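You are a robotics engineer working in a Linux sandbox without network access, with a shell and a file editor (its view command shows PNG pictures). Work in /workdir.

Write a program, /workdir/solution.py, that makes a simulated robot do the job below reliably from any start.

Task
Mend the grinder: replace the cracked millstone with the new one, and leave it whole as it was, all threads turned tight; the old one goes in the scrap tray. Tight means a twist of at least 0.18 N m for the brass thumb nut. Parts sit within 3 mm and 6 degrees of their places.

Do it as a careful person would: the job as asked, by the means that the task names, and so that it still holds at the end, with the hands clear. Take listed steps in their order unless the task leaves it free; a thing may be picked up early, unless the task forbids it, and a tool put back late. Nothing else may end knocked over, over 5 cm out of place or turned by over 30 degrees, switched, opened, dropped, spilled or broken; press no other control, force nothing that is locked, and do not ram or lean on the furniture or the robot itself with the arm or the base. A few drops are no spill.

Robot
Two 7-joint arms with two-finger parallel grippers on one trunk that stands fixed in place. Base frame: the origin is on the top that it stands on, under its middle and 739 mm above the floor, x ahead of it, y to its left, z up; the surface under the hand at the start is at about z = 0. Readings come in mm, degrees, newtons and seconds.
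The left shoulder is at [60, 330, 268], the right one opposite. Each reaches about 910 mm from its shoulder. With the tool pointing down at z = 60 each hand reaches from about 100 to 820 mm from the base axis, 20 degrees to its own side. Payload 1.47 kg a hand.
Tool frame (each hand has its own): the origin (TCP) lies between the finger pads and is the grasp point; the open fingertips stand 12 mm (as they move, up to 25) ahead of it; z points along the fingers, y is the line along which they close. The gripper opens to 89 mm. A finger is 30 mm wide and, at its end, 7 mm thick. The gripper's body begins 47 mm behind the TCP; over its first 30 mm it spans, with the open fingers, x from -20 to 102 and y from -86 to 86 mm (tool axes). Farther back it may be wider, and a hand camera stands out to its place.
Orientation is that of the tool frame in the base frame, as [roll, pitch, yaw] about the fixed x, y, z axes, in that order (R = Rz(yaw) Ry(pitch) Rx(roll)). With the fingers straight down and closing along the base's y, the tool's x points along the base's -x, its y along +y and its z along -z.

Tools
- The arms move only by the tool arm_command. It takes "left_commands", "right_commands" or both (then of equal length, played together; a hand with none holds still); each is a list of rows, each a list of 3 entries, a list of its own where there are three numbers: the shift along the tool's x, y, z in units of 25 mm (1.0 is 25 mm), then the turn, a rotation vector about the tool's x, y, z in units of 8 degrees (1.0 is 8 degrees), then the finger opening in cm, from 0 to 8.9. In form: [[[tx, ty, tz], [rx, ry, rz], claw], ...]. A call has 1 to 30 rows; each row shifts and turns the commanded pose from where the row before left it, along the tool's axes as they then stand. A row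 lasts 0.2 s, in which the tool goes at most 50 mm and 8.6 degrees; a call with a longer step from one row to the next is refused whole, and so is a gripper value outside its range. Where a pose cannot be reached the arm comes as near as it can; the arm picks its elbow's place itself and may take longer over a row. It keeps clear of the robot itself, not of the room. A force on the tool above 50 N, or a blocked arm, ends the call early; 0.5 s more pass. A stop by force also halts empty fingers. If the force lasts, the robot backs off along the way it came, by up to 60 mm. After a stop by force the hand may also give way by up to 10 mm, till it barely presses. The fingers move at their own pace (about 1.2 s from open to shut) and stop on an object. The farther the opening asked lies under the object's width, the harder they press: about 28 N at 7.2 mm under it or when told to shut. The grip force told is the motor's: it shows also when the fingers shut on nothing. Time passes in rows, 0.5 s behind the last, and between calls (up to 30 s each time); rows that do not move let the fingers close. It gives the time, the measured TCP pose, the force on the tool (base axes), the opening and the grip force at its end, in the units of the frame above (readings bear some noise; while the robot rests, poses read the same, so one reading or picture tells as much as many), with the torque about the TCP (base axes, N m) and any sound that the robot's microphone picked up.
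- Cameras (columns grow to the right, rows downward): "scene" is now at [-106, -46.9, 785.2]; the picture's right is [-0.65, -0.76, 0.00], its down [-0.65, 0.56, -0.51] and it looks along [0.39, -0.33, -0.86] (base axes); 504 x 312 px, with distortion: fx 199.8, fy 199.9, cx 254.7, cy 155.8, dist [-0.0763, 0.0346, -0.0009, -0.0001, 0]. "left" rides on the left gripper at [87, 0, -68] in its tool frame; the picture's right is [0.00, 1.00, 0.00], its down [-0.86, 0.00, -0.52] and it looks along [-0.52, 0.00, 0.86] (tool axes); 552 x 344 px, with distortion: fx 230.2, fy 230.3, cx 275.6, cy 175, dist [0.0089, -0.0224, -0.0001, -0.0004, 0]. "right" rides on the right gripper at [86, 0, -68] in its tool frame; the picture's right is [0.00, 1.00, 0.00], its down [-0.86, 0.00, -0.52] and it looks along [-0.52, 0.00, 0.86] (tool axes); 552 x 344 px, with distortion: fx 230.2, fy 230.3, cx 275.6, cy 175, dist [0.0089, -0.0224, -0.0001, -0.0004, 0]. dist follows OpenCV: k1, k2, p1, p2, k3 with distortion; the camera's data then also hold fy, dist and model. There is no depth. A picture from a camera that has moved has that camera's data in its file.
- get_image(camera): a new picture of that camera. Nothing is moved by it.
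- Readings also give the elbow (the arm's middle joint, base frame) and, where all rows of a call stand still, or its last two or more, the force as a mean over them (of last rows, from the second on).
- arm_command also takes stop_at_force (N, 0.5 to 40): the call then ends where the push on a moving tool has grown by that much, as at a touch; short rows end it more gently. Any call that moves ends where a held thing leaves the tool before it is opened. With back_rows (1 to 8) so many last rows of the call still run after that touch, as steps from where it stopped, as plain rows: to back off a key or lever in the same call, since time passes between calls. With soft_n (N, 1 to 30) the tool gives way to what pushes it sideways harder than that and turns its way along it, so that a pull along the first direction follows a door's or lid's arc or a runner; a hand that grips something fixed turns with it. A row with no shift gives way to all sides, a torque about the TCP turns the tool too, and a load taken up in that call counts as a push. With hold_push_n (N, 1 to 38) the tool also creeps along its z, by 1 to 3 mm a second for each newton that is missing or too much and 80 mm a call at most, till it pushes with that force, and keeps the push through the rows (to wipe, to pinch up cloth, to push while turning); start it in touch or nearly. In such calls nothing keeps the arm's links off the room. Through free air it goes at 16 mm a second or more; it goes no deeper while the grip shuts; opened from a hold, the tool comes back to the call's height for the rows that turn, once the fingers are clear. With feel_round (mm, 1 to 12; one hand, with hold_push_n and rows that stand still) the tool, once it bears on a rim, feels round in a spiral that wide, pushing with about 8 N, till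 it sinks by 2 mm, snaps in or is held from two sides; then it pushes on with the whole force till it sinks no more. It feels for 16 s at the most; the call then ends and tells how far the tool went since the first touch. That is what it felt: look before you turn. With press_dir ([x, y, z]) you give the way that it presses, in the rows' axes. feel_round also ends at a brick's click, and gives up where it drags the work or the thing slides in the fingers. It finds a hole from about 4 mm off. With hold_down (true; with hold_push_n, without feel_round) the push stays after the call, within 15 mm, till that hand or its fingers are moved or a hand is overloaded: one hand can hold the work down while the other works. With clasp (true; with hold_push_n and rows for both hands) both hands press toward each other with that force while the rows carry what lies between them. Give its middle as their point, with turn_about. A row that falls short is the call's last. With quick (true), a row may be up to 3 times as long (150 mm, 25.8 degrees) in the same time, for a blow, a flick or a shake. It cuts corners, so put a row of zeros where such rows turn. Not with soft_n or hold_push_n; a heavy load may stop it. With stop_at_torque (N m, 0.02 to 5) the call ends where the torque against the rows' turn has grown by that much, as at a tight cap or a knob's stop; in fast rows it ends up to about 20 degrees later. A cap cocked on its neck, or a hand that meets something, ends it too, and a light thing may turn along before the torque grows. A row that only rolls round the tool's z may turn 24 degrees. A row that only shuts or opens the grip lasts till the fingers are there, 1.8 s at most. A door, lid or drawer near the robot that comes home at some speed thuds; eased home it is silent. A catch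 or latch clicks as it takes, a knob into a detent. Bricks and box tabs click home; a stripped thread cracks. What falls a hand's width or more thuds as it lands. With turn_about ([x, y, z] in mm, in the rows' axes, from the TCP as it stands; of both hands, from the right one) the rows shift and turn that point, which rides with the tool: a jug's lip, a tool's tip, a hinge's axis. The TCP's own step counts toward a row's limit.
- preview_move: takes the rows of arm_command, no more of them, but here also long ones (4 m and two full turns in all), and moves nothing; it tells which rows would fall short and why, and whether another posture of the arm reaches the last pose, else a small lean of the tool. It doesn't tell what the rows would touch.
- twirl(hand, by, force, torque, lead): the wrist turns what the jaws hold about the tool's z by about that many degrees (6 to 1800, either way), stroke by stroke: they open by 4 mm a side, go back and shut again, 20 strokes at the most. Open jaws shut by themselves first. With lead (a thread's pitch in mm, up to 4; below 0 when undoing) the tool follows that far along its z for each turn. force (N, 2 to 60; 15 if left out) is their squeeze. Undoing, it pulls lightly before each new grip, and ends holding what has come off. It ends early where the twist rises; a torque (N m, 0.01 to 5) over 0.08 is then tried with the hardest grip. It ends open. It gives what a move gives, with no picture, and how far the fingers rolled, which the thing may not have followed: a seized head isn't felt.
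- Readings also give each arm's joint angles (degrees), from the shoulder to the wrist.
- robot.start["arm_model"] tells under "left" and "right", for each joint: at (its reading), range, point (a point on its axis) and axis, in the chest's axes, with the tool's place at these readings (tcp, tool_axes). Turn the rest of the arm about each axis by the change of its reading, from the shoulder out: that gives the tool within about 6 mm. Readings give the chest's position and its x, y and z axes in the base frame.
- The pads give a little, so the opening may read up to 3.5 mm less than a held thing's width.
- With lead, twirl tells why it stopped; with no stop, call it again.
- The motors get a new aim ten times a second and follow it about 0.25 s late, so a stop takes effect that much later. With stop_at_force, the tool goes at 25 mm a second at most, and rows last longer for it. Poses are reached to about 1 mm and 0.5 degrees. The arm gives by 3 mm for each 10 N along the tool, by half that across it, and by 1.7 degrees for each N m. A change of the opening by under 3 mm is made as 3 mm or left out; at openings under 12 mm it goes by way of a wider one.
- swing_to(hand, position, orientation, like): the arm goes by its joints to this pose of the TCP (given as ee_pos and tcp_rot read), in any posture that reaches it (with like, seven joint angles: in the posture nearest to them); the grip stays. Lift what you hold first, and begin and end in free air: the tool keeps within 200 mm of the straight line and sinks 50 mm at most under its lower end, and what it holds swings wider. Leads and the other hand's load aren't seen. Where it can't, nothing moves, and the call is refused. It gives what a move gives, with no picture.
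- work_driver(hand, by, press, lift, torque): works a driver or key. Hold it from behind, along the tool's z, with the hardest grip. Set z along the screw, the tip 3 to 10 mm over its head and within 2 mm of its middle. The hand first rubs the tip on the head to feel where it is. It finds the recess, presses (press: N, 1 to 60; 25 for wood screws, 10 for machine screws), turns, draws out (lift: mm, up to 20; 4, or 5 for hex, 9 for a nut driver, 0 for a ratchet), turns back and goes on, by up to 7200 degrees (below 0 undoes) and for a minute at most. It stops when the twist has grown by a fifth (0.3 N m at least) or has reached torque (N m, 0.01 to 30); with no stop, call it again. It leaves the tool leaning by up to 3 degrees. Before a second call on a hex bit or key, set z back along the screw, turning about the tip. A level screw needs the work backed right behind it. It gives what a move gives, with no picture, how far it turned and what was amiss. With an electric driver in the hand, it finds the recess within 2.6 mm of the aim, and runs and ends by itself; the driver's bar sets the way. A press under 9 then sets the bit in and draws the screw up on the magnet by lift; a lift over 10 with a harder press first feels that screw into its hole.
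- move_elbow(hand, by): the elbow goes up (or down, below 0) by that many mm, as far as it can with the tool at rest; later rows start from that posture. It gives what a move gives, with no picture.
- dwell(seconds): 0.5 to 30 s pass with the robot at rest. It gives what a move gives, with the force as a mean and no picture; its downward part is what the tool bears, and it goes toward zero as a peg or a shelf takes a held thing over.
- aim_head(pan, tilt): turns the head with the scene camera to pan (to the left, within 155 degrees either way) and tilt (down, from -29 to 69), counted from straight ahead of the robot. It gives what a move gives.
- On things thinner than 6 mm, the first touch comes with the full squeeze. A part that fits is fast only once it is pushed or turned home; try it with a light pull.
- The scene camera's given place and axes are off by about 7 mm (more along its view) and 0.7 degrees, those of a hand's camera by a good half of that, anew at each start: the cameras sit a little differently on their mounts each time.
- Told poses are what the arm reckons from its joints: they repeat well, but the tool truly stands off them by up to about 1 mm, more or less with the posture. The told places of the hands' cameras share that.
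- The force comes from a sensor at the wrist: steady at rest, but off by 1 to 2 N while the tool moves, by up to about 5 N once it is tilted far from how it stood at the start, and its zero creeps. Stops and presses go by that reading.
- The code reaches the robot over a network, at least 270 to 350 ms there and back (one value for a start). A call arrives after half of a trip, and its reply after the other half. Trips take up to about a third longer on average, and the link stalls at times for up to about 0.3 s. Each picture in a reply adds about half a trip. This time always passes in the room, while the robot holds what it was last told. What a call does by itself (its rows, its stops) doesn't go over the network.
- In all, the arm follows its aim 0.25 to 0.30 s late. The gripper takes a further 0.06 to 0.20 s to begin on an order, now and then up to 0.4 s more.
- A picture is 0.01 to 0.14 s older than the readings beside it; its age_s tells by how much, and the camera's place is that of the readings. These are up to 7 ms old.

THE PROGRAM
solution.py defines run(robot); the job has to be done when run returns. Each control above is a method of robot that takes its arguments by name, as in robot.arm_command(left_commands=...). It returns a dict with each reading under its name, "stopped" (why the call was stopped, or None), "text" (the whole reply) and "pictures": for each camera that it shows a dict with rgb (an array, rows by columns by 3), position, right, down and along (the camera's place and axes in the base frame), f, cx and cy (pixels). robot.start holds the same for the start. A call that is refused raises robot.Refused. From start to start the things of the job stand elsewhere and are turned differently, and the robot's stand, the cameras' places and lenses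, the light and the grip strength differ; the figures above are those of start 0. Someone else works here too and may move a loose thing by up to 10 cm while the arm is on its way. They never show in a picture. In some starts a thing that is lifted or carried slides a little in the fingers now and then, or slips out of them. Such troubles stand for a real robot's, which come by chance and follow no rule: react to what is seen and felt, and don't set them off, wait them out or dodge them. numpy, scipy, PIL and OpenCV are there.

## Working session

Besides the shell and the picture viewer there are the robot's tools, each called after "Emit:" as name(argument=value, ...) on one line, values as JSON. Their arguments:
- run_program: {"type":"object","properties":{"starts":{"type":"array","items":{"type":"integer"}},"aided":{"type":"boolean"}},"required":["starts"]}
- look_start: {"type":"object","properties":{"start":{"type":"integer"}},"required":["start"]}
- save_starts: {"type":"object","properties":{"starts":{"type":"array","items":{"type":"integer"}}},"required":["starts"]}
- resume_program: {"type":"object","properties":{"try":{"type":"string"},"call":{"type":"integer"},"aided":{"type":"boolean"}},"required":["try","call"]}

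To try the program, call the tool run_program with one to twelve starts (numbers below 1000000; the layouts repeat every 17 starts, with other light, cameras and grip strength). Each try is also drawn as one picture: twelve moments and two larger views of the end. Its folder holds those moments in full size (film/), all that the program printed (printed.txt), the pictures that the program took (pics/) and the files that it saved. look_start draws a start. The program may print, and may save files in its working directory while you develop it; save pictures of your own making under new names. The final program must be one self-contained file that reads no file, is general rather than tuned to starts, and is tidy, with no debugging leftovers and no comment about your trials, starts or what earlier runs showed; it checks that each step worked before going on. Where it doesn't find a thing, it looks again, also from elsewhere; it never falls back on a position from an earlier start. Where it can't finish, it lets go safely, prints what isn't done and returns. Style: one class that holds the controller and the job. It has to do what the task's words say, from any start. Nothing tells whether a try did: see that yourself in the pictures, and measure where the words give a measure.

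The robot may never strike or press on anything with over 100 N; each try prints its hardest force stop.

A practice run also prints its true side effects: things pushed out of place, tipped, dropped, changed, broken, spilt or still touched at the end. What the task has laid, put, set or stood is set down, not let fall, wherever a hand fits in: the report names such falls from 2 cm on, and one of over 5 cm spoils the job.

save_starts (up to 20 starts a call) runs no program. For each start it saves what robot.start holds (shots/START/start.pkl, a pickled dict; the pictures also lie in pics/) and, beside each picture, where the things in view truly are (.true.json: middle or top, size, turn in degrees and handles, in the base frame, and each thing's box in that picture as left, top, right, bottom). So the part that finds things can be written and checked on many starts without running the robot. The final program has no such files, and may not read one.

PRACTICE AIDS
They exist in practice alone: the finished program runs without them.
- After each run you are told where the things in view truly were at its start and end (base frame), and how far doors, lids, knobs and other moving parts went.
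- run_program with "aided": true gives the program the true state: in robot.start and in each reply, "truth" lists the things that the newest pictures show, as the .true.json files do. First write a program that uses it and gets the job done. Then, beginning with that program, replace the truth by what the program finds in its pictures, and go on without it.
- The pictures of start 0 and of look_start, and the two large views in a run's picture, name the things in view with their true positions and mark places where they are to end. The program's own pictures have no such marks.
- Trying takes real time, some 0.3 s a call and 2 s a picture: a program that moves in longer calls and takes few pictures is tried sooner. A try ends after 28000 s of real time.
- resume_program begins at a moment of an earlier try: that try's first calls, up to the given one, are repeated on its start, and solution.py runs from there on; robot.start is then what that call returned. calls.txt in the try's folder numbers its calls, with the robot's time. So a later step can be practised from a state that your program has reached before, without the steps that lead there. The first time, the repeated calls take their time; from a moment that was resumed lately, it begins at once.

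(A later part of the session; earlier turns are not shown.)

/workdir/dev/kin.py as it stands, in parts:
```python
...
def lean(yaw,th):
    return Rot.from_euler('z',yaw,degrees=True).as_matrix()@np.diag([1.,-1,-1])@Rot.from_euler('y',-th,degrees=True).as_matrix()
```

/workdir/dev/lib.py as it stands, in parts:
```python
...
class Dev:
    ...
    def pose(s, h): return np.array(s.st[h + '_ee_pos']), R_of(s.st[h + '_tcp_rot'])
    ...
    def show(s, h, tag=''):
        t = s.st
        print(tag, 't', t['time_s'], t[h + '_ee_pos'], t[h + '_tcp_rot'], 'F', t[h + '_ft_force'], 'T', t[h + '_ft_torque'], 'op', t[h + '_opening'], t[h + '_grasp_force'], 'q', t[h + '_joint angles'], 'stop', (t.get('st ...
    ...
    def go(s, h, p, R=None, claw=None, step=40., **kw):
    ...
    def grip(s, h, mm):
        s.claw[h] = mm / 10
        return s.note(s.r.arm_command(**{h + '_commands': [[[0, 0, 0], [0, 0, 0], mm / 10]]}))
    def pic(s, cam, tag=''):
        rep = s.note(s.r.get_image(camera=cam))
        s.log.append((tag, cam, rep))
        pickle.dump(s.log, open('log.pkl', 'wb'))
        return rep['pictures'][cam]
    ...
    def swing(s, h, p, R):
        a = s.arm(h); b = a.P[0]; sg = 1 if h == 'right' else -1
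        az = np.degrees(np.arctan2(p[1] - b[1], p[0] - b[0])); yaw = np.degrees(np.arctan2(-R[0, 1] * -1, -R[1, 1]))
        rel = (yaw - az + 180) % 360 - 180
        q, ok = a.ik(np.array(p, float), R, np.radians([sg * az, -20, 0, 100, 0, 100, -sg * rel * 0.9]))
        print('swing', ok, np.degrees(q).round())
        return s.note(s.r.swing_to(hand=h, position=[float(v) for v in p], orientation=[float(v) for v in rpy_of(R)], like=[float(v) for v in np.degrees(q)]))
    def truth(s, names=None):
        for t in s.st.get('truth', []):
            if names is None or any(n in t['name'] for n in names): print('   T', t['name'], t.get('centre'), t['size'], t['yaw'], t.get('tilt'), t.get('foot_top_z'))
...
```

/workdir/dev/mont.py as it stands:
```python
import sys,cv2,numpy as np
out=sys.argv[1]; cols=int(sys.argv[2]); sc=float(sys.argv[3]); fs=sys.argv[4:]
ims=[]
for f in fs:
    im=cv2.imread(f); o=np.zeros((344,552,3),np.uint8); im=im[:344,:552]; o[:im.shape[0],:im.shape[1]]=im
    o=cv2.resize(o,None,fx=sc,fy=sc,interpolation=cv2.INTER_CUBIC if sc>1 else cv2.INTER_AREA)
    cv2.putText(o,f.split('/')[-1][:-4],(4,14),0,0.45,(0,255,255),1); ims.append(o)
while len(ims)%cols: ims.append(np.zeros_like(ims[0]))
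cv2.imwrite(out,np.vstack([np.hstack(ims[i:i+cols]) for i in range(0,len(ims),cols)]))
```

Emit:
resume_program(try="008_start1", call=60, aided=true)

```text
start 1: the program ran to its end; ended at 302 s after 29 calls; force stops 0; side effects: pm crank is still touched; picture: runs/009_start1/film.png
truly, at the start (base frame, mm): new millstone middle [279.0, -9.0, 9.0], turned -13.0 degrees; grey runner stone middle [205.0, 120.0, 112.0], turned -90.0 degrees; stone cover middle [205.0, 120.0, 116.0], turned -90.0 degrees; grinder hopper middle [205.0, 120.0, 163.0], turned -90.0 degrees; grinder crank middle [205.0, 82.0, 219.0], turned -90.0 degrees; brass thumb nut middle [205.0, 120.0, 219.0], turned -90.0 degrees; scrap top [186.0, -175.0, 4.0], turned -106.0 degrees; grinder leaflet middle [545.0, -140.0, 133.0], turned -102.0 degrees; grinder base middle [205.0, 120.0, 109.0], turned -90.0 degrees; scrap tray middle [186.0, -175.0, 11.0], turned -106.0 degrees
truly, at the end (base frame, mm): new millstone middle [279.0, -9.0, 9.0], turned -13.0 degrees; stone cover middle [205.0, 120.0, 116.0], turned -90.0 degrees; grinder hopper middle [205.0, 120.0, 163.0], turned -90.0 degrees; grinder crank middle [204.0, 81.0, 259.0], turned -90.0 degrees; brass thumb nut middle [330.0, 479.0, 8.0], turned 53.0 degrees; scrap top [186.0, -175.0, 4.0], turned -106.0 degrees; grinder base middle [205.0, 120.0, 109.0], turned -90.0 degrees; scrap tray middle [186.0, -175.0, 11.0], turned -106.0 degrees; grinder leaflet middle [545.0, -140.0, 133.0], turned -102.0 degrees
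lifted t 263.1 [204.2, 120.2, 286.0] [179.9, -0.2, 4.8] F [-0.2, -0.3, -1.1] T [0.04, -0.04, -0.01] op 25.9 28.3 q [25.4, -49.7, 20.8, 144.1, 15.7, 83.7, 42.3] stop 
   T brass thumb nut [203.0, 120.0, 268.0] [28.0, 28.0, 16.0] 28.0 0 [260.0, 276.0]
elbow t 265.3 [204.1, 120.0, 285.9] [180.0, -0.2, 4.8] F [-0.2, -0.2, -0.9] T [0.01, -0.05, -0.02] op 25.9 27.7 q [53.0, -45.6, 2.0, 144.7, 1.2, 80.7, 58.9] stop 
   X ['left hand out of reach, approached as far as the arm can: row 1']
swing True [-29. -26.  -0. 155.   0.  51.   1.]
swung t 268.0 [330.2, 480.3, 149.7] [-180.0, 0.0, 30.1] F [-0.2, -0.2, -0.8] T [0.02, -0.05, 0.0] op 25.9 27.8 q [-28.2, -25.8, -0.9, 155.3, -0.5, 50.5, 1.4] stop 
nut down t 271.7 [331.2, 480.1, 26.2] [-179.9, 0.0, 30.1] F [-0.4, -0.1, -0.2] T [0.01, -0.12, -0.01] op 25.9 27.8 q [-27.6, -3.2, -1.5, 161.7, -0.4, 21.5, 1.5] stop stopped in row 1 (left hand): the force on the tool changed by as much as was asked; the c
   T brass thumb nut [330.0, 479.0, 8.0] [28.0, 28.0, 16.0] 53.0 0 [0.0, 16.0]
swing True [ 38.  -2.  -9. 108.  22. 113.  31.]
 t 279.7 [275.0, 99.4, 320.1] [-179.8, 44.8, 0.2] F [0.6, 0.2, 0.0] T [-0.04, 0.03, 0.04] op 88.5 0.0 q [38.2, -2.0, -8.8, 108.2, 21.8, 113.0, 31.0] stop 
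 t 281.2 [264.6, 85.5, 225.1] [179.9, 58.4, -0.3] F [0.3, -0.2, 0.3] T [0.0, -0.04, -0.02] op 88.5 0.1 q [37.0, 11.5, -8.2, 113.4, 26.7, 108.7, 23.8] stop 
   T grinder crank [205.0, 81.0, 216.0] [94.0, 22.0, 40.0] -90.0 6 [191.0, 240.0]
      fine 0 [0.2 0.8 0. ] 0.3 None
      fine 1 [-0.1 -0.1  0.1] 0.22 None
 t 293.5 [204.9, 84.9, 221.1] [179.9, 5.8, -90.0] F [-0.2, -0.1, -0.4] T [0.01, -0.05, -0.02] op 34.6 0.0 q [74.0, -33.1, -10.9, 146.6, -8.7, 71.6, -21.8] stop 
grip t 295.8 [204.9, 84.8, 221.1] [179.8, 5.8, -90.0] F [-0.4, -0.5, -0.4] T [0.01, -0.01, 0.01] op 11.9 27.9 q [74.0, -33.1, -10.9, 146.6, -8.6, 71.6, -21.7] stop 
   T grinder crank [205.0, 81.0, 216.0] [94.0, 22.0, 40.0] -90.0 5 [191.0, 240.0]
level t 297.4 [204.7, 86.2, 223.9] [179.9, 0.4, -89.9] F [0.3, 3.0, -0.7] T [0.12, -0.08, -0.05] op 11.9 28.0 q [73.3, -38.3, -12.0, 150.2, -8.1, 68.1, -23.0] stop 
   T grinder crank [205.0, 82.0, 219.0] [94.0, 22.0, 40.0] -90.0 1 [199.0, 239.0]
lift t 300.5 [204.2, 84.9, 264.2] [-180.0, 0.2, -90.0] F [-0.2, 0.0, -1.0] T [0.0, -0.04, -0.01] op 11.9 27.8 q [73.3, -39.4, -10.7, 144.2, -7.1, 74.9, -23.2] stop 
   T grinder crank [204.0, 81.0, 259.0] [94.0, 22.0, 40.0] -90.0 1 [239.0, 280.0]
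```

```bash
cd /workdir; head -c 1200 runs/009_start1/printed.txt;  python3 dev/mont.py view/b.png 3 1.1 $(ls runs/009_start1/pics/*.png | tail -11 | sed -n '1p;2p;3p;4p;5p;7p;8p;10p;11p')
```

```text
lifted t 263.1 [204.2, 120.2, 286.0] [179.9, -0.2, 4.8] F [-0.2, -0.3, -1.1] T [0.04, -0.04, -0.01] op 25.9 28.3 q [25.4, -49.7, 20.8, 144.1, 15.7, 83.7, 42.3] stop 
   T brass thumb nut [203.0, 120.0, 268.0] [28.0, 28.0, 16.0] 28.0 0 [260.0, 276.0]
elbow t 265.3 [204.1, 120.0, 285.9] [180.0, -0.2, 4.8] F [-0.2, -0.2, -0.9] T [0.01, -0.05, -0.02] op 25.9 27.7 q [53.0, -45.6, 2.0, 144.7, 1.2, 80.7, 58.9] stop 
   X ['left hand out of reach, approached as far as the arm can: row 1']
swing True [-29. -26.  -0. 155.   0.  51.   1.]
swung t 268.0 [330.2, 480.3, 149.7] [-180.0, 0.0, 30.1] F [-0.2, -0.2, -0.8] T [0.02, -0.05, 0.0] op 25.9 27.8 q [-28.2, -25.8, -0.9, 155.3, -0.5, 50.5, 1.4] stop 
nut down t 271.7 [331.2, 480.1, 26.2] [-179.9, 0.0, 30.1] F [-0.4, -0.1, -0.2] T [0.01, -0.12, -0.01] op 25.9 27.8 q [-27.6, -3.2, -1.5, 161.7, -0.4, 21.5, 1.5] stop stopped in row 1 (left hand): the force on the tool changed by as much as was asked; the c
   T brass thumb nut [330.0, 479.0, 8.0] [28.0, 28.0, 16.0] 53.0 0 [0.0, 16.0]
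swing True [ 38.  -2.  -9. 108.  22. 113.  31.]
 t 279.7 [275.0, 99.4, 320.1] [-179.8, 44.8, 0.2] F [0.6, 0.2, 0.0] T [-0.04, 0.03, 0.04] op 88.5 0.0 q [38.2, -2.0, -
```

View /workdir/view/b.png

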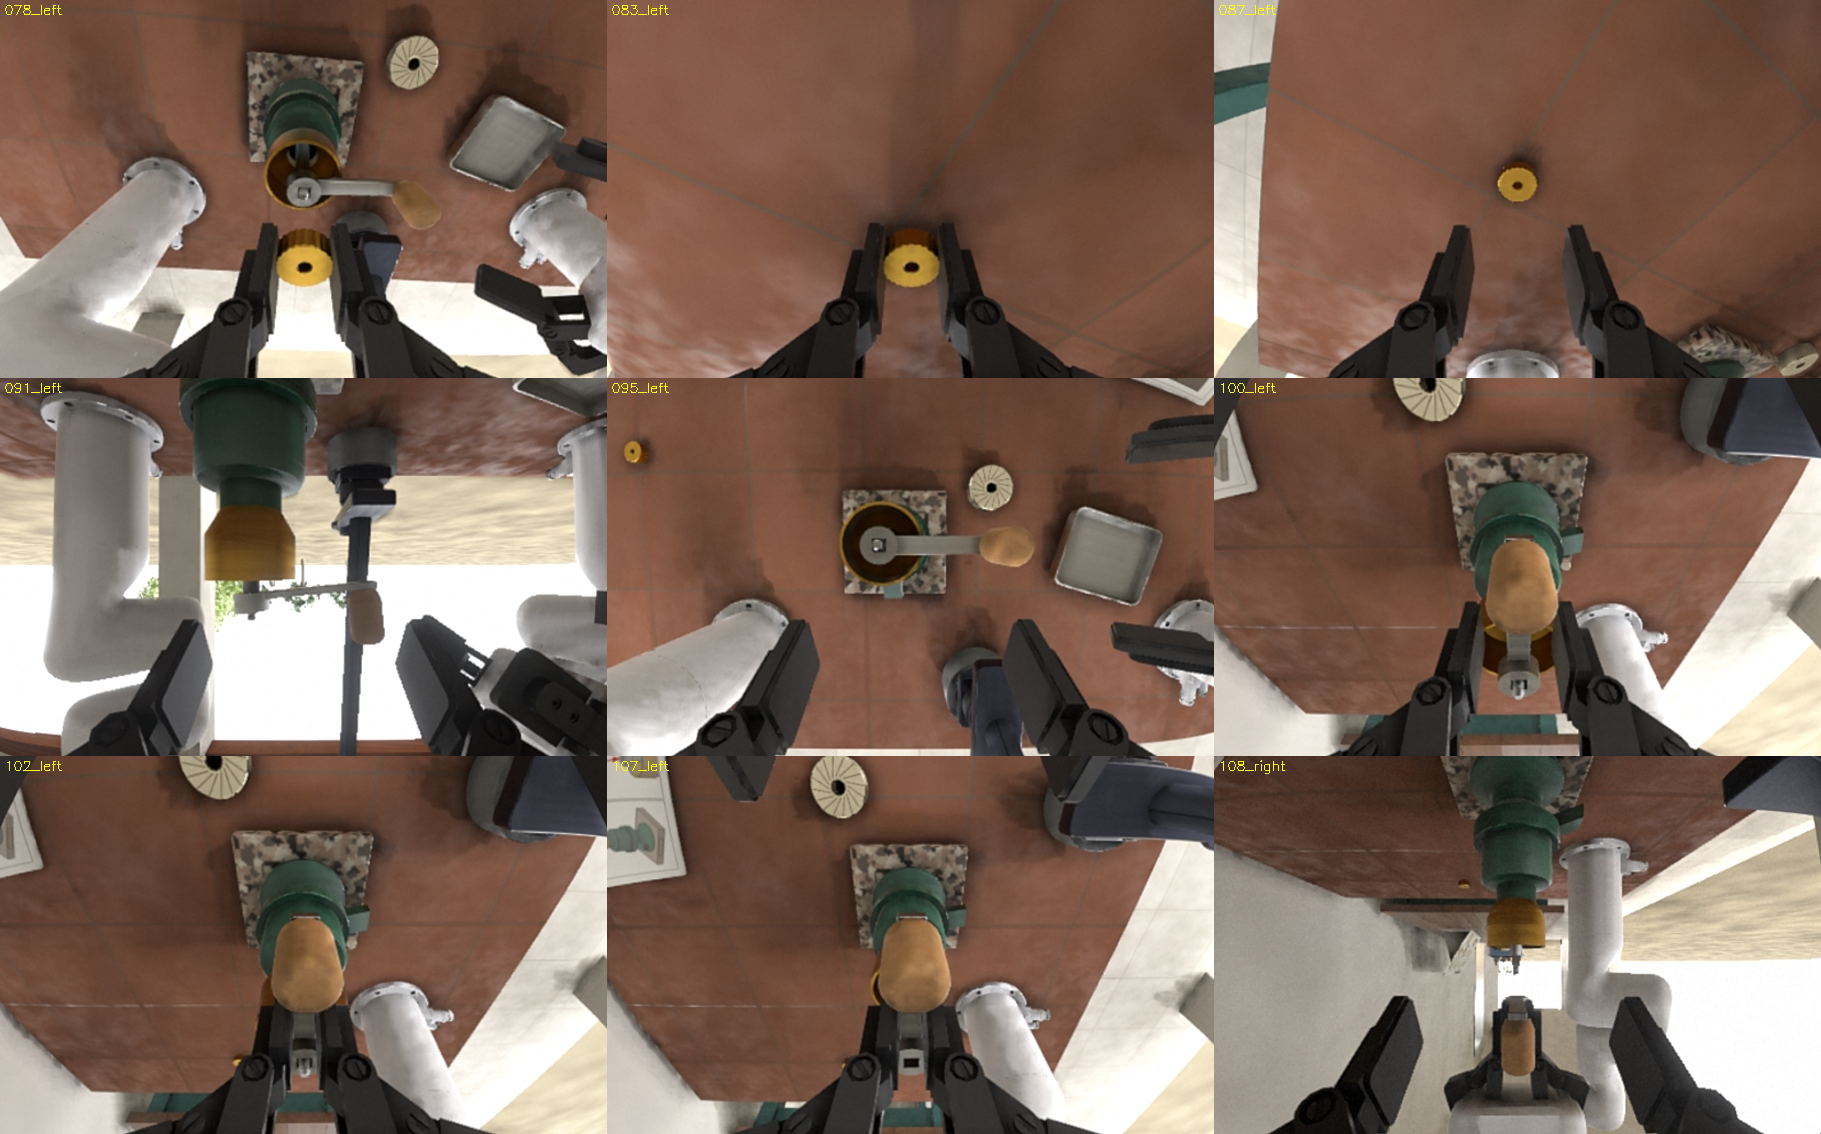

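```bash
cd /workdir; tail -1 runs/009_start1/calls.txt; cat > dev/e5.py <<'E'
def run(robot):
    d = Dev(robot); h = 'left'; o = 'right'
    g = np.array([205., 120, 0]); Z = np.array([0, 0, 1.])
    d.claw[h] = 0
    d.go(h, [204, 85, 300])
    d.swing(h, [420, 420, 150], lean(15, 0)); d.show(h, 'swung'); d.go(h, [420, 420, 35])
    d.go(h, [420, 420, 15], stop_at_force=3); d.show(h, 'crank down'); d.pic(h, 'crank down'); d.truth(['crank'])
    d.grip(h, 35); d.pic(h, 'crank released'); d.truth(['crank']); d.go(h, [420, 420, 100]); d.pic(h, 'crank on table'); d.truth(['crank'])
    d.go(h, [400, 400, 330], claw=8.9)
    R = lean(0, 38)
    d.swing(h, g + Z * 300, R); d.pic(h, 'hopper high')
    spots = [[450, 300], [400, 220], [330, 330], [330, 230]]
    for k, (name, zc, top, bot) in enumerate([('hopper', 168, 191, 135), ('cover', 110, 147, 85), ('runner', 107, 121, 103), ('cracked', 95, 103, 85)]):
        zt = zc + 26
        d.go(h, g + Z * 280, R, claw=8.9)
        d.pic(h, name + ' high')
        d.go(h, g + Z * (zt + 25), R, stop_at_force=5); d.show(h, name + ' above'); d.pic(h, name + ' above')
        d.go(h, g + Z * zt, R, stop_at_force=5); d.show(h, name + ' at'); d.pic(h, name + ' open'); d.pic(o)
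        d.grip(h, 0); d.show(h, 'grip'); d.pic(h, name + ' grip'); d.truth([name])
        p = d.pose(h)[0]
        d.go(h, p + Z * 30, R, stop_at_force=8); d.show(h, 'lift1')
        if d.st['stopped']: return
        d.go(h, p + Z * (230 - bot), R, step=15); d.show(h, 'lift2'); d.pic(h, name + ' lifted'); d.pic(o); d.truth([name, 'base'])
        s = np.array([*spots[k], 0.])
        d.go(h, s + Z * d.pose(h)[0][2], R); d.go(h, s + Z * (zt - bot + 10), R); d.go(h, s + Z * (zt - bot - 10), R, stop_at_force=3); d.show(h, 'down'); d.pic(h, name + ' down')
        d.grip(h, 89); d.pic(h, name + ' released'); d.truth([name]); d.go(h, s + Z * 120, R); d.pic(h, name + ' parked'); d.go(h, s + Z * 280, R)
    d.go(h, g + Z * 280, R, claw=8.9); d.pic(h, 'bare high')
    d.go(h, g + Z * 215, R, claw=8.9); d.pic(h, 'bare 215')
    d.go(h, g + Z * 135, R, claw=8.9); d.pic(h, 'bare 135'); d.pic(o)
E
cat dev/kin.py dev/lib.py dev/e5.py > solution.py
```

```text
89 301.4 s get_image
```

Emit:
resume_program(try="009_start1", call=89, aided=true)

```text
start 1: the program ran to its end; ended at 463 s after 107 calls; force stops 0; side effects: none; picture: runs/010_start1/film.png
truly, at the start (base frame, mm): new millstone middle [279.0, -9.0, 9.0], turned -13.0 degrees; grey runner stone middle [205.0, 120.0, 112.0], turned -90.0 degrees; stone cover middle [205.0, 120.0, 116.0], turned -90.0 degrees; grinder hopper middle [205.0, 120.0, 163.0], turned -90.0 degrees; grinder crank middle [205.0, 82.0, 219.0], turned -90.0 degrees; brass thumb nut middle [205.0, 120.0, 219.0], turned -90.0 degrees; scrap top [186.0, -175.0, 4.0], turned -106.0 degrees; grinder leaflet middle [545.0, -140.0, 133.0], turned -102.0 degrees; grinder base middle [205.0, 120.0, 109.0], turned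 -90.0 degrees; scrap tray middle [186.0, -175.0, 11.0], turned -106.0 degrees
truly, at the end (base frame, mm): new millstone middle [279.0, -9.0, 9.0], turned -13.0 degrees; grey runner stone middle [329.0, 330.0, 9.0], turned -90.0 degrees; stone cover middle [402.0, 220.0, 31.0], turned -90.0 degrees; grinder hopper middle [448.0, 287.0, 26.0], turned -111.0 degrees; grinder crank middle [424.0, 420.0, 20.0], turned 15.0 degrees; brass thumb nut middle [330.0, 479.0, 8.0], turned 53.0 degrees; cracked millstone middle [330.0, 230.0, 9.0], turned -90.0 degrees; scrap top [186.0, -175.0, 4.0], turned -106.0 degrees; grinder base middle [205.0, 120.0, 109.0], turned -90.0 degrees; scrap tray middle [186.0, -175.0, 11.0], turned -106.0 degrees; grinder leaflet middle [545.0, -140.0, 133.0], turned -102.0 degrees
 stop 
grip t 398.1 [205.2, 119.7, 133.5] [-179.8, 38.1, 0.0] F [0.4, -0.3, 0.3] T [0.02, 0.04, -0.03] op 58.1 27.1 q [42.8, -8.2, -6.4, 144.8, 21.2, 76.5, 25.5] stop 
   T grey runner stone [205.0, 120.0, 112.0] [58.0, 58.0, 18.0] -90.0 0 [103.0, 121.0]
lift1 t 400.8 [205.3, 120.0, 163.7] [-179.8, 38.1, 0.0] F [0.2, -0.4, -1.3] T [0.03, 0.03, -0.06] op 58.1 27.5 q [42.4, -11.8, -6.3, 142.8, 20.4, 81.7, 27.6] stop 
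lift2 t 403.3 [204.7, 120.2, 259.7] [179.8, 38.0, 0.0] F [0.3, -0.7, -1.1] T [0.05, 0.02, -0.07] op 58.1 27.0 q [41.3, -19.3, -5.9, 133.2, 19.7, 97.5, 33.3] stop 
   T grey runner stone [204.0, 120.0, 238.0] [58.0, 58.0, 18.0] -89.0 1 [229.0, 248.0]
   T grinder base [205.0, 120.0, 109.0] [140.0, 140.0, 218.0] -90.0 0 [0.0, 218.0]
down t 411.5 [329.5, 330.1, 30.4] [-179.8, 37.9, 0.2] F [0.5, 0.1, 0.4] T [0.01, 0.04, -0.02] op 58.1 27.9 q [28.5, 17.9, -28.2, 135.7, 8.0, 67.0, -7.0] stop stopped in row 1 (left hand): the force on the tool changed by as much as was asked; the c
   T grey runner stone [329.0, 330.0, 9.0] [58.0, 58.0, 18.0] -90.0 0 [0.0, 18.0]
cracked above t 429.0 [204.6, 120.1, 145.9] [-180.0, 38.2, -0.1] F [0.4, -0.3, -0.1] T [0.01, 0.05, -0.03] op 88.9 0.0 q [41.9, -9.9, -5.7, 144.1, 21.0, 78.7, 26.2] stop 
cracked at t 431.6 [205.7, 119.9, 121.6] [179.9, 37.7, -0.2] F [0.3, -0.1, -0.1] T [-0.01, 0.03, -0.02] op 88.9 0.0 q [42.0, -7.0, -5.4, 145.7, 21.7, 74.1, 24.5] stop 
grip t 435.3 [205.8, 119.9, 121.8] [179.9, 37.7, -0.2] F [0.3, -0.3, 0.1] T [-0.03, 0.05, -0.02] op 58.1 27.2 q [42.0, -7.1, -5.4, 145.7, 21.7, 74.1, 24.5] stop 
   T cracked millstone [205.0, 120.0, 94.0] [58.0, 58.0, 18.0] -90.0 0 [85.0, 103.0]
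lift1 t 438.0 [205.6, 120.0, 151.1] [180.0, 38.1, -0.1] F [0.3, -0.3, -1.3] T [0.02, 0.06, -0.04] op 58.1 27.7 q [41.5, -10.4, -5.4, 143.6, 20.9, 79.6, 26.5] stop 
lift2 t 440.5 [206.2, 119.6, 267.0] [-180.0, 38.0, 0.4] F [0.3, -0.5, -1.4] T [0.05, 0.05, -0.05] op 58.1 27.6 q [43.2, -19.4, -7.7, 132.1, 19.4, 98.3, 34.5] stop 
   T cracked millstone [205.0, 120.0, 239.0] [58.0, 58.0, 18.0] -89.0 0 [230.0, 248.0]
   T grinder base [205.0, 120.0, 109.0] [140.0, 140.0, 218.0] -90.0 0 [0.0, 218.0]
down t 448.1 [329.5, 230.7, 42.3] [179.8, 38.0, -0.1] F [0.5, -0.4, -1.1] T [0.03, 0.05, -0.04] op 58.1 27.7 q [34.2, 16.7, -20.4, 133.0, 14.5, 69.7, 2.8] stop stopped in row 1 (left hand): the force on the tool changed by as much as was asked; the c
   T cracked millstone [330.0, 230.0, 9.0] [58.0, 58.0, 18.0] -90.0 0 [0.0, 18.0]
```

```bash
cd /workdir; cut -c1-175 runs/010_start1/printed.txt; ls runs/010_start1/pics/*.png | wc -l
```

```text
swing True [-14. -13.   0. 144.   0.  49.   1.]
swung t 305.6 [420.1, 419.9, 149.6] [-179.8, 0.2, 14.9] F [-0.2, -0.2, -1.0] T [0.01, -0.03, -0.01] op 11.9 27.7 q [-13.5, -12.5, -0.4, 144.0, -0.3, 48.6, 1.2] stop 
crank down t 308.8 [420.0, 419.3, 25.2] [-179.8, 0.1, 14.8] F [-1.0, -0.4, 1.1] T [-0.04, -0.05, -0.02] op 11.9 28.0 q [-13.2, 6.4, -0.7, 149.5, -0.2, 24.2, 1.1] stop stopped 
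   T grinder crank [424.0, 420.0, 20.0] [94.0, 22.0, 40.0] 15.0 1 [0.0, 41.0]
   T grinder crank [424.0, 420.0, 20.0] [94.0, 22.0, 40.0] 15.0 0 [0.0, 40.0]
   T grinder crank [424.0, 420.0, 20.0] [94.0, 22.0, 40.0] 15.0 0 [0.0, 40.0]
swing True [ 47. -21. -11. 128.  19. 103.  37.]
hopper above t 323.3 [205.2, 119.9, 219.7] [-179.9, 37.9, 0.0] F [0.3, -0.3, 0.3] T [0.02, -0.01, -0.04] op 88.9 0.1 q [44.0, -17.0, -8.1, 137.7, 19.2, 90.8, 31.6] stop 
hopper at t 325.8 [204.8, 120.1, 193.2] [179.4, 38.0, 0.1] F [0.3, -0.1, 0.1] T [0.01, 0.01, -0.03] op 88.9 0.1 q [43.7, -15.3, -8.1, 140.7, 19.9, 86.3, 29.7] stop 
grip t 329.2 [204.7, 120.0, 193.4] [179.4, 38.0, 0.0] F [0.4, -0.3, 0.5] T [0.01, 0.02, -0.03] op 58.1 27.5 q [43.7, -15.3, -8.1, 140.7, 19.9, 86.3, 29.7] stop 
   T grinder hopper [205.0, 120.0, 163.0] [58.0, 58.0, 56.0] -90.0 0 [135.0, 191.0]
lift1 t 331.8 [204.8, 119.6, 223.7] [-179.9, 38.0, -0.1] F [0.4, -0.2, -0.8] T [0.02, 0.04, -0.03] op 58.1 27.2 q [43.6, -17.2, -7.7, 137.3, 19.3, 91.5, 31.7] stop 
lift2 t 333.7 [205.2, 120.1, 288.8] [-179.9, 38.0, 0.0] F [0.6, -0.4, -0.6] T [0.04, 0.04, -0.04] op 58.1 26.9 q [43.0, -19.9, -7.4, 129.0, 19.4, 102.0, 35.3] stop 
   T grinder hopper [205.0, 120.0, 258.0] [58.0, 58.0, 56.0] -90.0 1 [230.0, 287.0]
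   T grinder base [205.0, 120.0, 109.0] [140.0, 140.0, 218.0] -90.0 0 [0.0, 218.0]
down t 341.2 [449.7, 300.3, 58.4] [180.0, 38.3, 0.1] F [0.2, -0.4, 0.6] T [-0.01, -0.05, -0.04] op 58.1 27.5 q [24.3, 32.5, -24.0, 106.3, 12.3, 82.9, -6.5] stop stopped in row
   T grinder hopper [450.0, 301.0, 28.0] [58.0, 58.0, 56.0] -91.0 0 [0.0, 56.0]
cover above t 356.4 [205.4, 120.0, 161.2] [-180.0, 38.2, 0.1] F [0.5, 0.0, 0.0] T [-0.01, 0.04, -0.01] op 88.9 0.0 q [42.9, -11.6, -6.9, 143.0, 20.5, 81.2, 27.4] stop 
cover at t 358.9 [204.7, 120.0, 136.1] [179.9, 37.8, 0.0] F [0.4, -0.2, 0.0] T [0.01, 0.02, -0.01] op 88.9 0.0 q [43.0, -9.1, -6.6, 145.1, 21.2, 76.6, 25.8] stop 
grip t 362.3 [204.7, 120.2, 136.0] [179.9, 37.7, 0.0] F [0.6, -0.2, 0.0] T [0.01, 0.06, -0.04] op 70.7 27.5 q [42.9, -9.2, -6.6, 145.2, 21.2, 76.5, 25.8] stop 
   T stone cover [205.0, 120.0, 116.0] [71.0, 71.0, 62.0] -90.0 0 [85.0, 147.0]
lift1 t 365.0 [204.7, 120.0, 166.3] [-179.5, 38.0, 0.4] F [0.3, -0.2, -2.9] T [0.0, 0.04, -0.03] op 70.7 27.5 q [42.5, -12.3, -6.3, 142.7, 20.2, 82.1, 28.2] stop 
lift2 t 367.6 [205.4, 120.5, 280.2] [-180.0, 38.3, 0.1] F [-0.1, 0.0, -2.9] T [0.01, -0.01, -0.01] op 70.7 27.5 q [43.7, -19.7, -8.3, 130.2, 19.3, 100.7, 34.9] stop 
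   T stone cover [206.0, 120.0, 261.0] [71.0, 71.0, 62.0] -90.0 0 [229.0, 292.0]
   T grinder base [205.0, 120.0, 109.0] [140.0, 140.0, 218.0] -90.0 0 [0.0, 218.0]
down t 376.2 [400.1, 220.3, 51.3] [-179.7, 38.1, 0.3] F [0.4, -0.5, -2.7] T [0.05, 0.04, -0.05] op 70.7 27.9 q [31.4, 26.3, -19.7, 116.4, 15.3, 77.5, 2.2] stop stopped in row 
   T stone cover [401.0, 220.0, 31.0] [71.0, 71.0, 62.0] -90.0 0 [0.0, 62.0]
runner above t 392.0 [205.3, 119.9, 158.5] [179.8, 38.2, 0.1] F [0.3, -0.1, 0.1] T [0.0, 0.02, -0.01] op 88.5 0.1 q [42.8, -11.3, -6.9, 143.2, 20.7, 80.8, 27.1] stop 
runner at t 394.5 [205.1, 119.8, 133.4] [179.8, 38.2, 0.0] F [0.1, -0.4, 0.1] T [0.04, -0.01, -0.05] op 88.5 0.2 q [42.8, -8.3, -6.6, 144.9, 21.5, 76.5, 25.3] stop 
grip t 398.1 [205.2, 119.7, 133.5] [-179.8, 38.1, 0.0] F [0.4, -0.3, 0.3] T [0.02, 0.04, -0.03] op 58.1 27.1 q [42.8, -8.2, -6.4, 144.8, 21.2, 76.5, 25.5] stop 
   T grey runner stone [205.0, 120.0, 112.0] [58.0, 58.0, 18.0] -90.0 0 [103.0, 121.0]
lift1 t 400.8 [205.3, 120.0, 163.7] [-179.8, 38.1, 0.0] F [0.2, -0.4, -1.3] T [0.03, 0.03, -0.06] op 58.1 27.5 q [42.4, -11.8, -6.3, 142.8, 20.4, 81.7, 27.6] stop 
lift2 t 403.3 [204.7, 120.2, 259.7] [179.8, 38.0, 0.0] F [0.3, -0.7, -1.1] T [0.05, 0.02, -0.07] op 58.1 27.0 q [41.3, -19.3, -5.9, 133.2, 19.7, 97.5, 33.3] stop 
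   T grey runner stone [204.0, 120.0, 238.0] [58.0, 58.0, 18.0] -89.0 1 [229.0, 248.0]
   T grinder base [205.0, 120.0, 109.0] [140.0, 140.0, 218.0] -90.0 0 [0.0, 218.0]
down t 411.5 [329.5, 330.1, 30.4] [-179.8, 37.9, 0.2] F [0.5, 0.1, 0.4] T [0.01, 0.04, -0.02] op 58.1 27.9 q [28.5, 17.9, -28.2, 135.7, 8.0, 67.0, -7.0] stop stopped in row 1 
   T grey runner stone [329.0, 330.0, 9.0] [58.0, 58.0, 18.0] -90.0 0 [0.0, 18.0]
cracked above t 429.0 [204.6, 120.1, 145.9] [-180.0, 38.2, -0.1] F [0.4, -0.3, -0.1] T [0.01, 0.05, -0.03] op 88.9 0.0 q [41.9, -9.9, -5.7, 144.1, 21.0, 78.7, 26.2] stop 
cracked at t 431.6 [205.7, 119.9, 121.6] [179.9, 37.7, -0.2] F [0.3, -0.1, -0.1] T [-0.01, 0.03, -0.02] op 88.9 0.0 q [42.0, -7.0, -5.4, 145.7, 21.7, 74.1, 24.5] stop 
grip t 435.3 [205.8, 119.9, 121.8] [179.9, 37.7, -0.2] F [0.3, -0.3, 0.1] T [-0.03, 0.05, -0.02] op 58.1 27.2 q [42.0, -7.1, -5.4, 145.7, 21.7, 74.1, 24.5] stop 
   T cracked millstone [205.0, 120.0, 94.0] [58.0, 58.0, 18.0] -90.0 0 [85.0, 103.0]
lift1 t 438.0 [205.6, 120.0, 151.1] [180.0, 38.1, -0.1] F [0.3, -0.3, -1.3] T [0.02, 0.06, -0.04] op 58.1 27.7 q [41.5, -10.4, -5.4, 143.6, 20.9, 79.6, 26.5] stop 
lift2 t 440.5 [206.2, 119.6, 267.0] [-180.0, 38.0, 0.4] F [0.3, -0.5, -1.4] T [0.05, 0.05, -0.05] op 58.1 27.6 q [43.2, -19.4, -7.7, 132.1, 19.4, 98.3, 34.5] stop 
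   T cracked millstone [205.0, 120.0, 239.0] [58.0, 58.0, 18.0] -89.0 0 [230.0, 248.0]
   T grinder base [205.0, 120.0, 109.0] [140.0, 140.0, 218.0] -90.0 0 [0.0, 218.0]
down t 448.1 [329.5, 230.7, 42.3] [179.8, 38.0, -0.1] F [0.5, -0.4, -1.1] T [0.03, 0.05, -0.04] op 58.1 27.7 q [34.2, 16.7, -20.4, 133.0, 14.5, 69.7, 2.8] stop stopped in row 
   T cracked millstone [330.0, 230.0, 9.0] [58.0, 58.0, 18.0] -90.0 0 [0.0, 18.0]
49
```

```bash
cd /workdir
cat > dev/ml.py <<'E'
import sys,pickle,cv2,numpy as np
run=sys.argv[1]; cols=int(sys.argv[2]); sc=float(sys.argv[3]); idx=[int(i) for i in sys.argv[4].split(',')] if len(sys.argv)>4 else None
l=pickle.load(open(f'runs/{run}/log.pkl','rb'))
if idx is None: print([(i,t,c) for i,(t,c,r) in enumerate(l)]); sys.exit()
ims=[]
for i in idx:
    t,c,r=l[i]; im=r['pictures'][c]['rgb'][::-1,::-1,::-1].copy()
    im=cv2.resize(im,None,fx=sc,fy=sc,interpolation=cv2.INTER_CUBIC); cv2.putText(im,f'{i} {t} {c}',(4,14),0,0.5,(0,255,255),1); ims.append(im)
while len(ims)%cols: ims.append(np.zeros_like(ims[0]))
cv2.imwrite('view/b.png',np.vstack([np.hstack(ims[i:i+cols]) for i in range(0,len(ims),cols)]))
E
python3 dev/ml.py 010_start1 3 1;  python3 dev/ml.py 010_start1 3 1.1 2,4,8,9,11,12,17,18,19,22,26,28
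```

```text
[(0, 'crank down', 'left'), (1, 'crank released', 'left'), (2, 'crank on table', 'left'), (3, 'hopper high', 'left'), (4, 'hopper high', 'left'), (5, 'hopper above', 'left'), (6, 'hopper open', 'left'), (7, '', 'right'), (8, 'hopper grip', 'left'), (9, 'hopper lifted', 'left'), (10, '', 'right'), (11, 'hopper down', 'left'), (12, 'hopper released', 'left'), (13, 'hopper parked', 'left'), (14, 'cover high', 'left'), (15, 'cover above', 'left'), (16, 'cover open', 'left'), (17, '', 'right'), (18, 'cover grip', 'left'), (19, 'cover lifted', 'left'), (20, '', 'right'), (21, 'cover down', 'left'), (22, 'cover released', 'left'), (23, 'cover parked', 'left'), (24, 'runner high', 'left'), (25, 'runner above', 'left'), (26, 'runner open', 'left'), (27, '', 'right'), (28, 'runner grip', 'left'), (29, 'runner lifted', 'left'), (30, '', 'right'), (31, 'runner down', 'left'), (32, 'runner released', 'left'), (33, 'runner parked', 'left'), (34, 'cracked high', 'left'), (35, 'cracked above', 'left'), (36, 'cracked open', 'left'), (37, '', 'right'), (38, 'cracked grip', 'left'), (39, 'cracked lifted', 'left'), (40, '', 'right'), (41, 'cracked down', 'left'), (42, 'cracked released', 'left'), (43, 'cracked parked', 'left'), (44, 'bare high', 'left'), (45, 'bare 215', 'left'), (46, 'bare 135', 'left'), (47, '', 'right')]
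```

View /workdir/view/b.png

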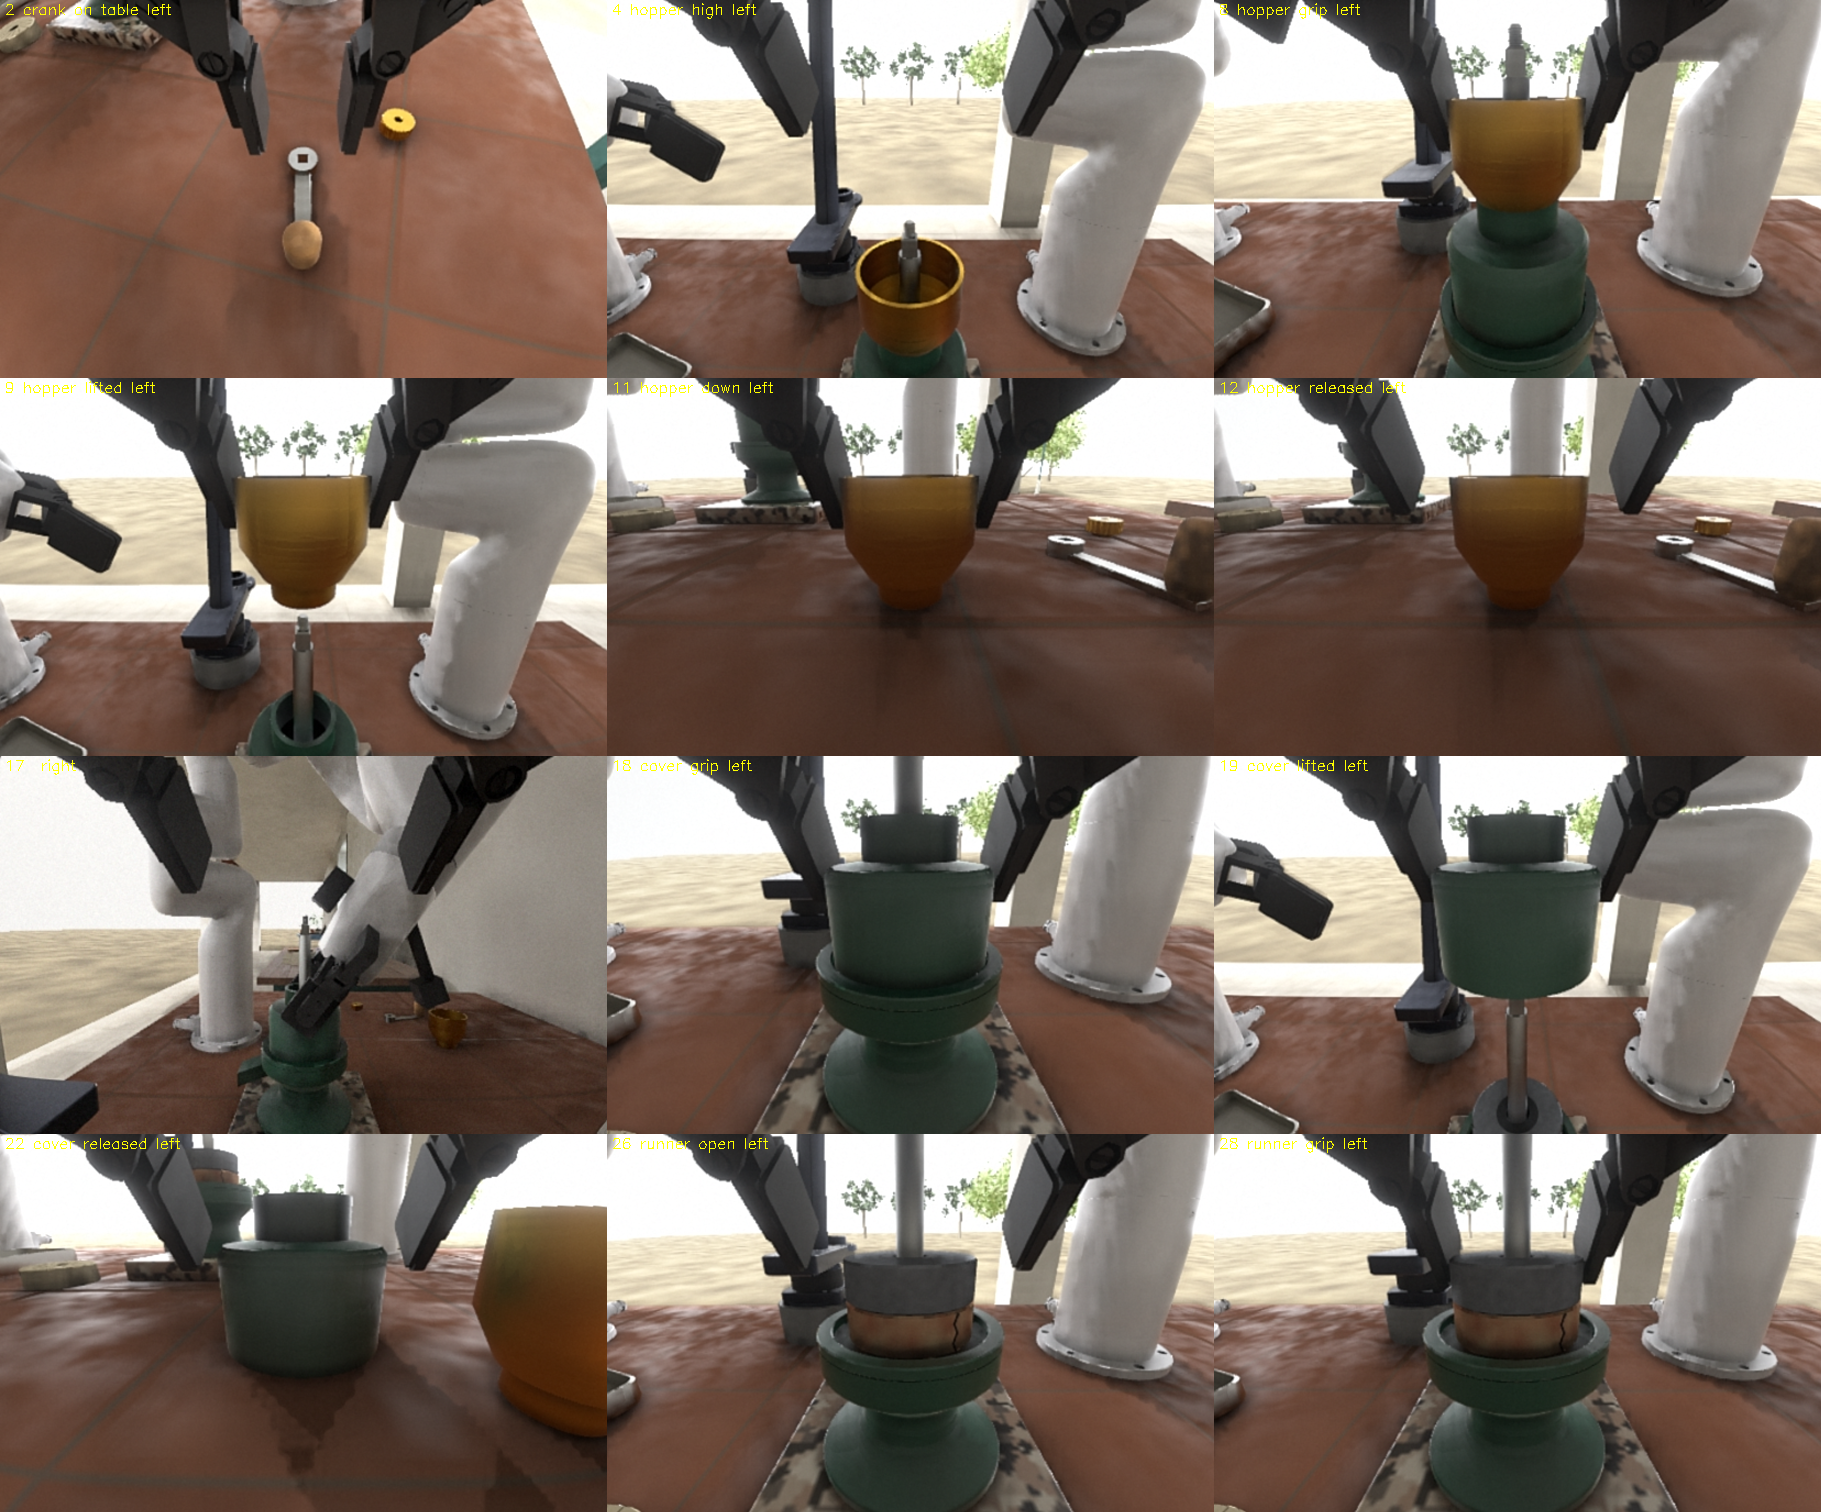

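```bash
cd /workdir; python3 dev/ml.py 010_start1 3 1.1 29,33,34,37,38,39,43,45,46
```

```text
(no output)
```

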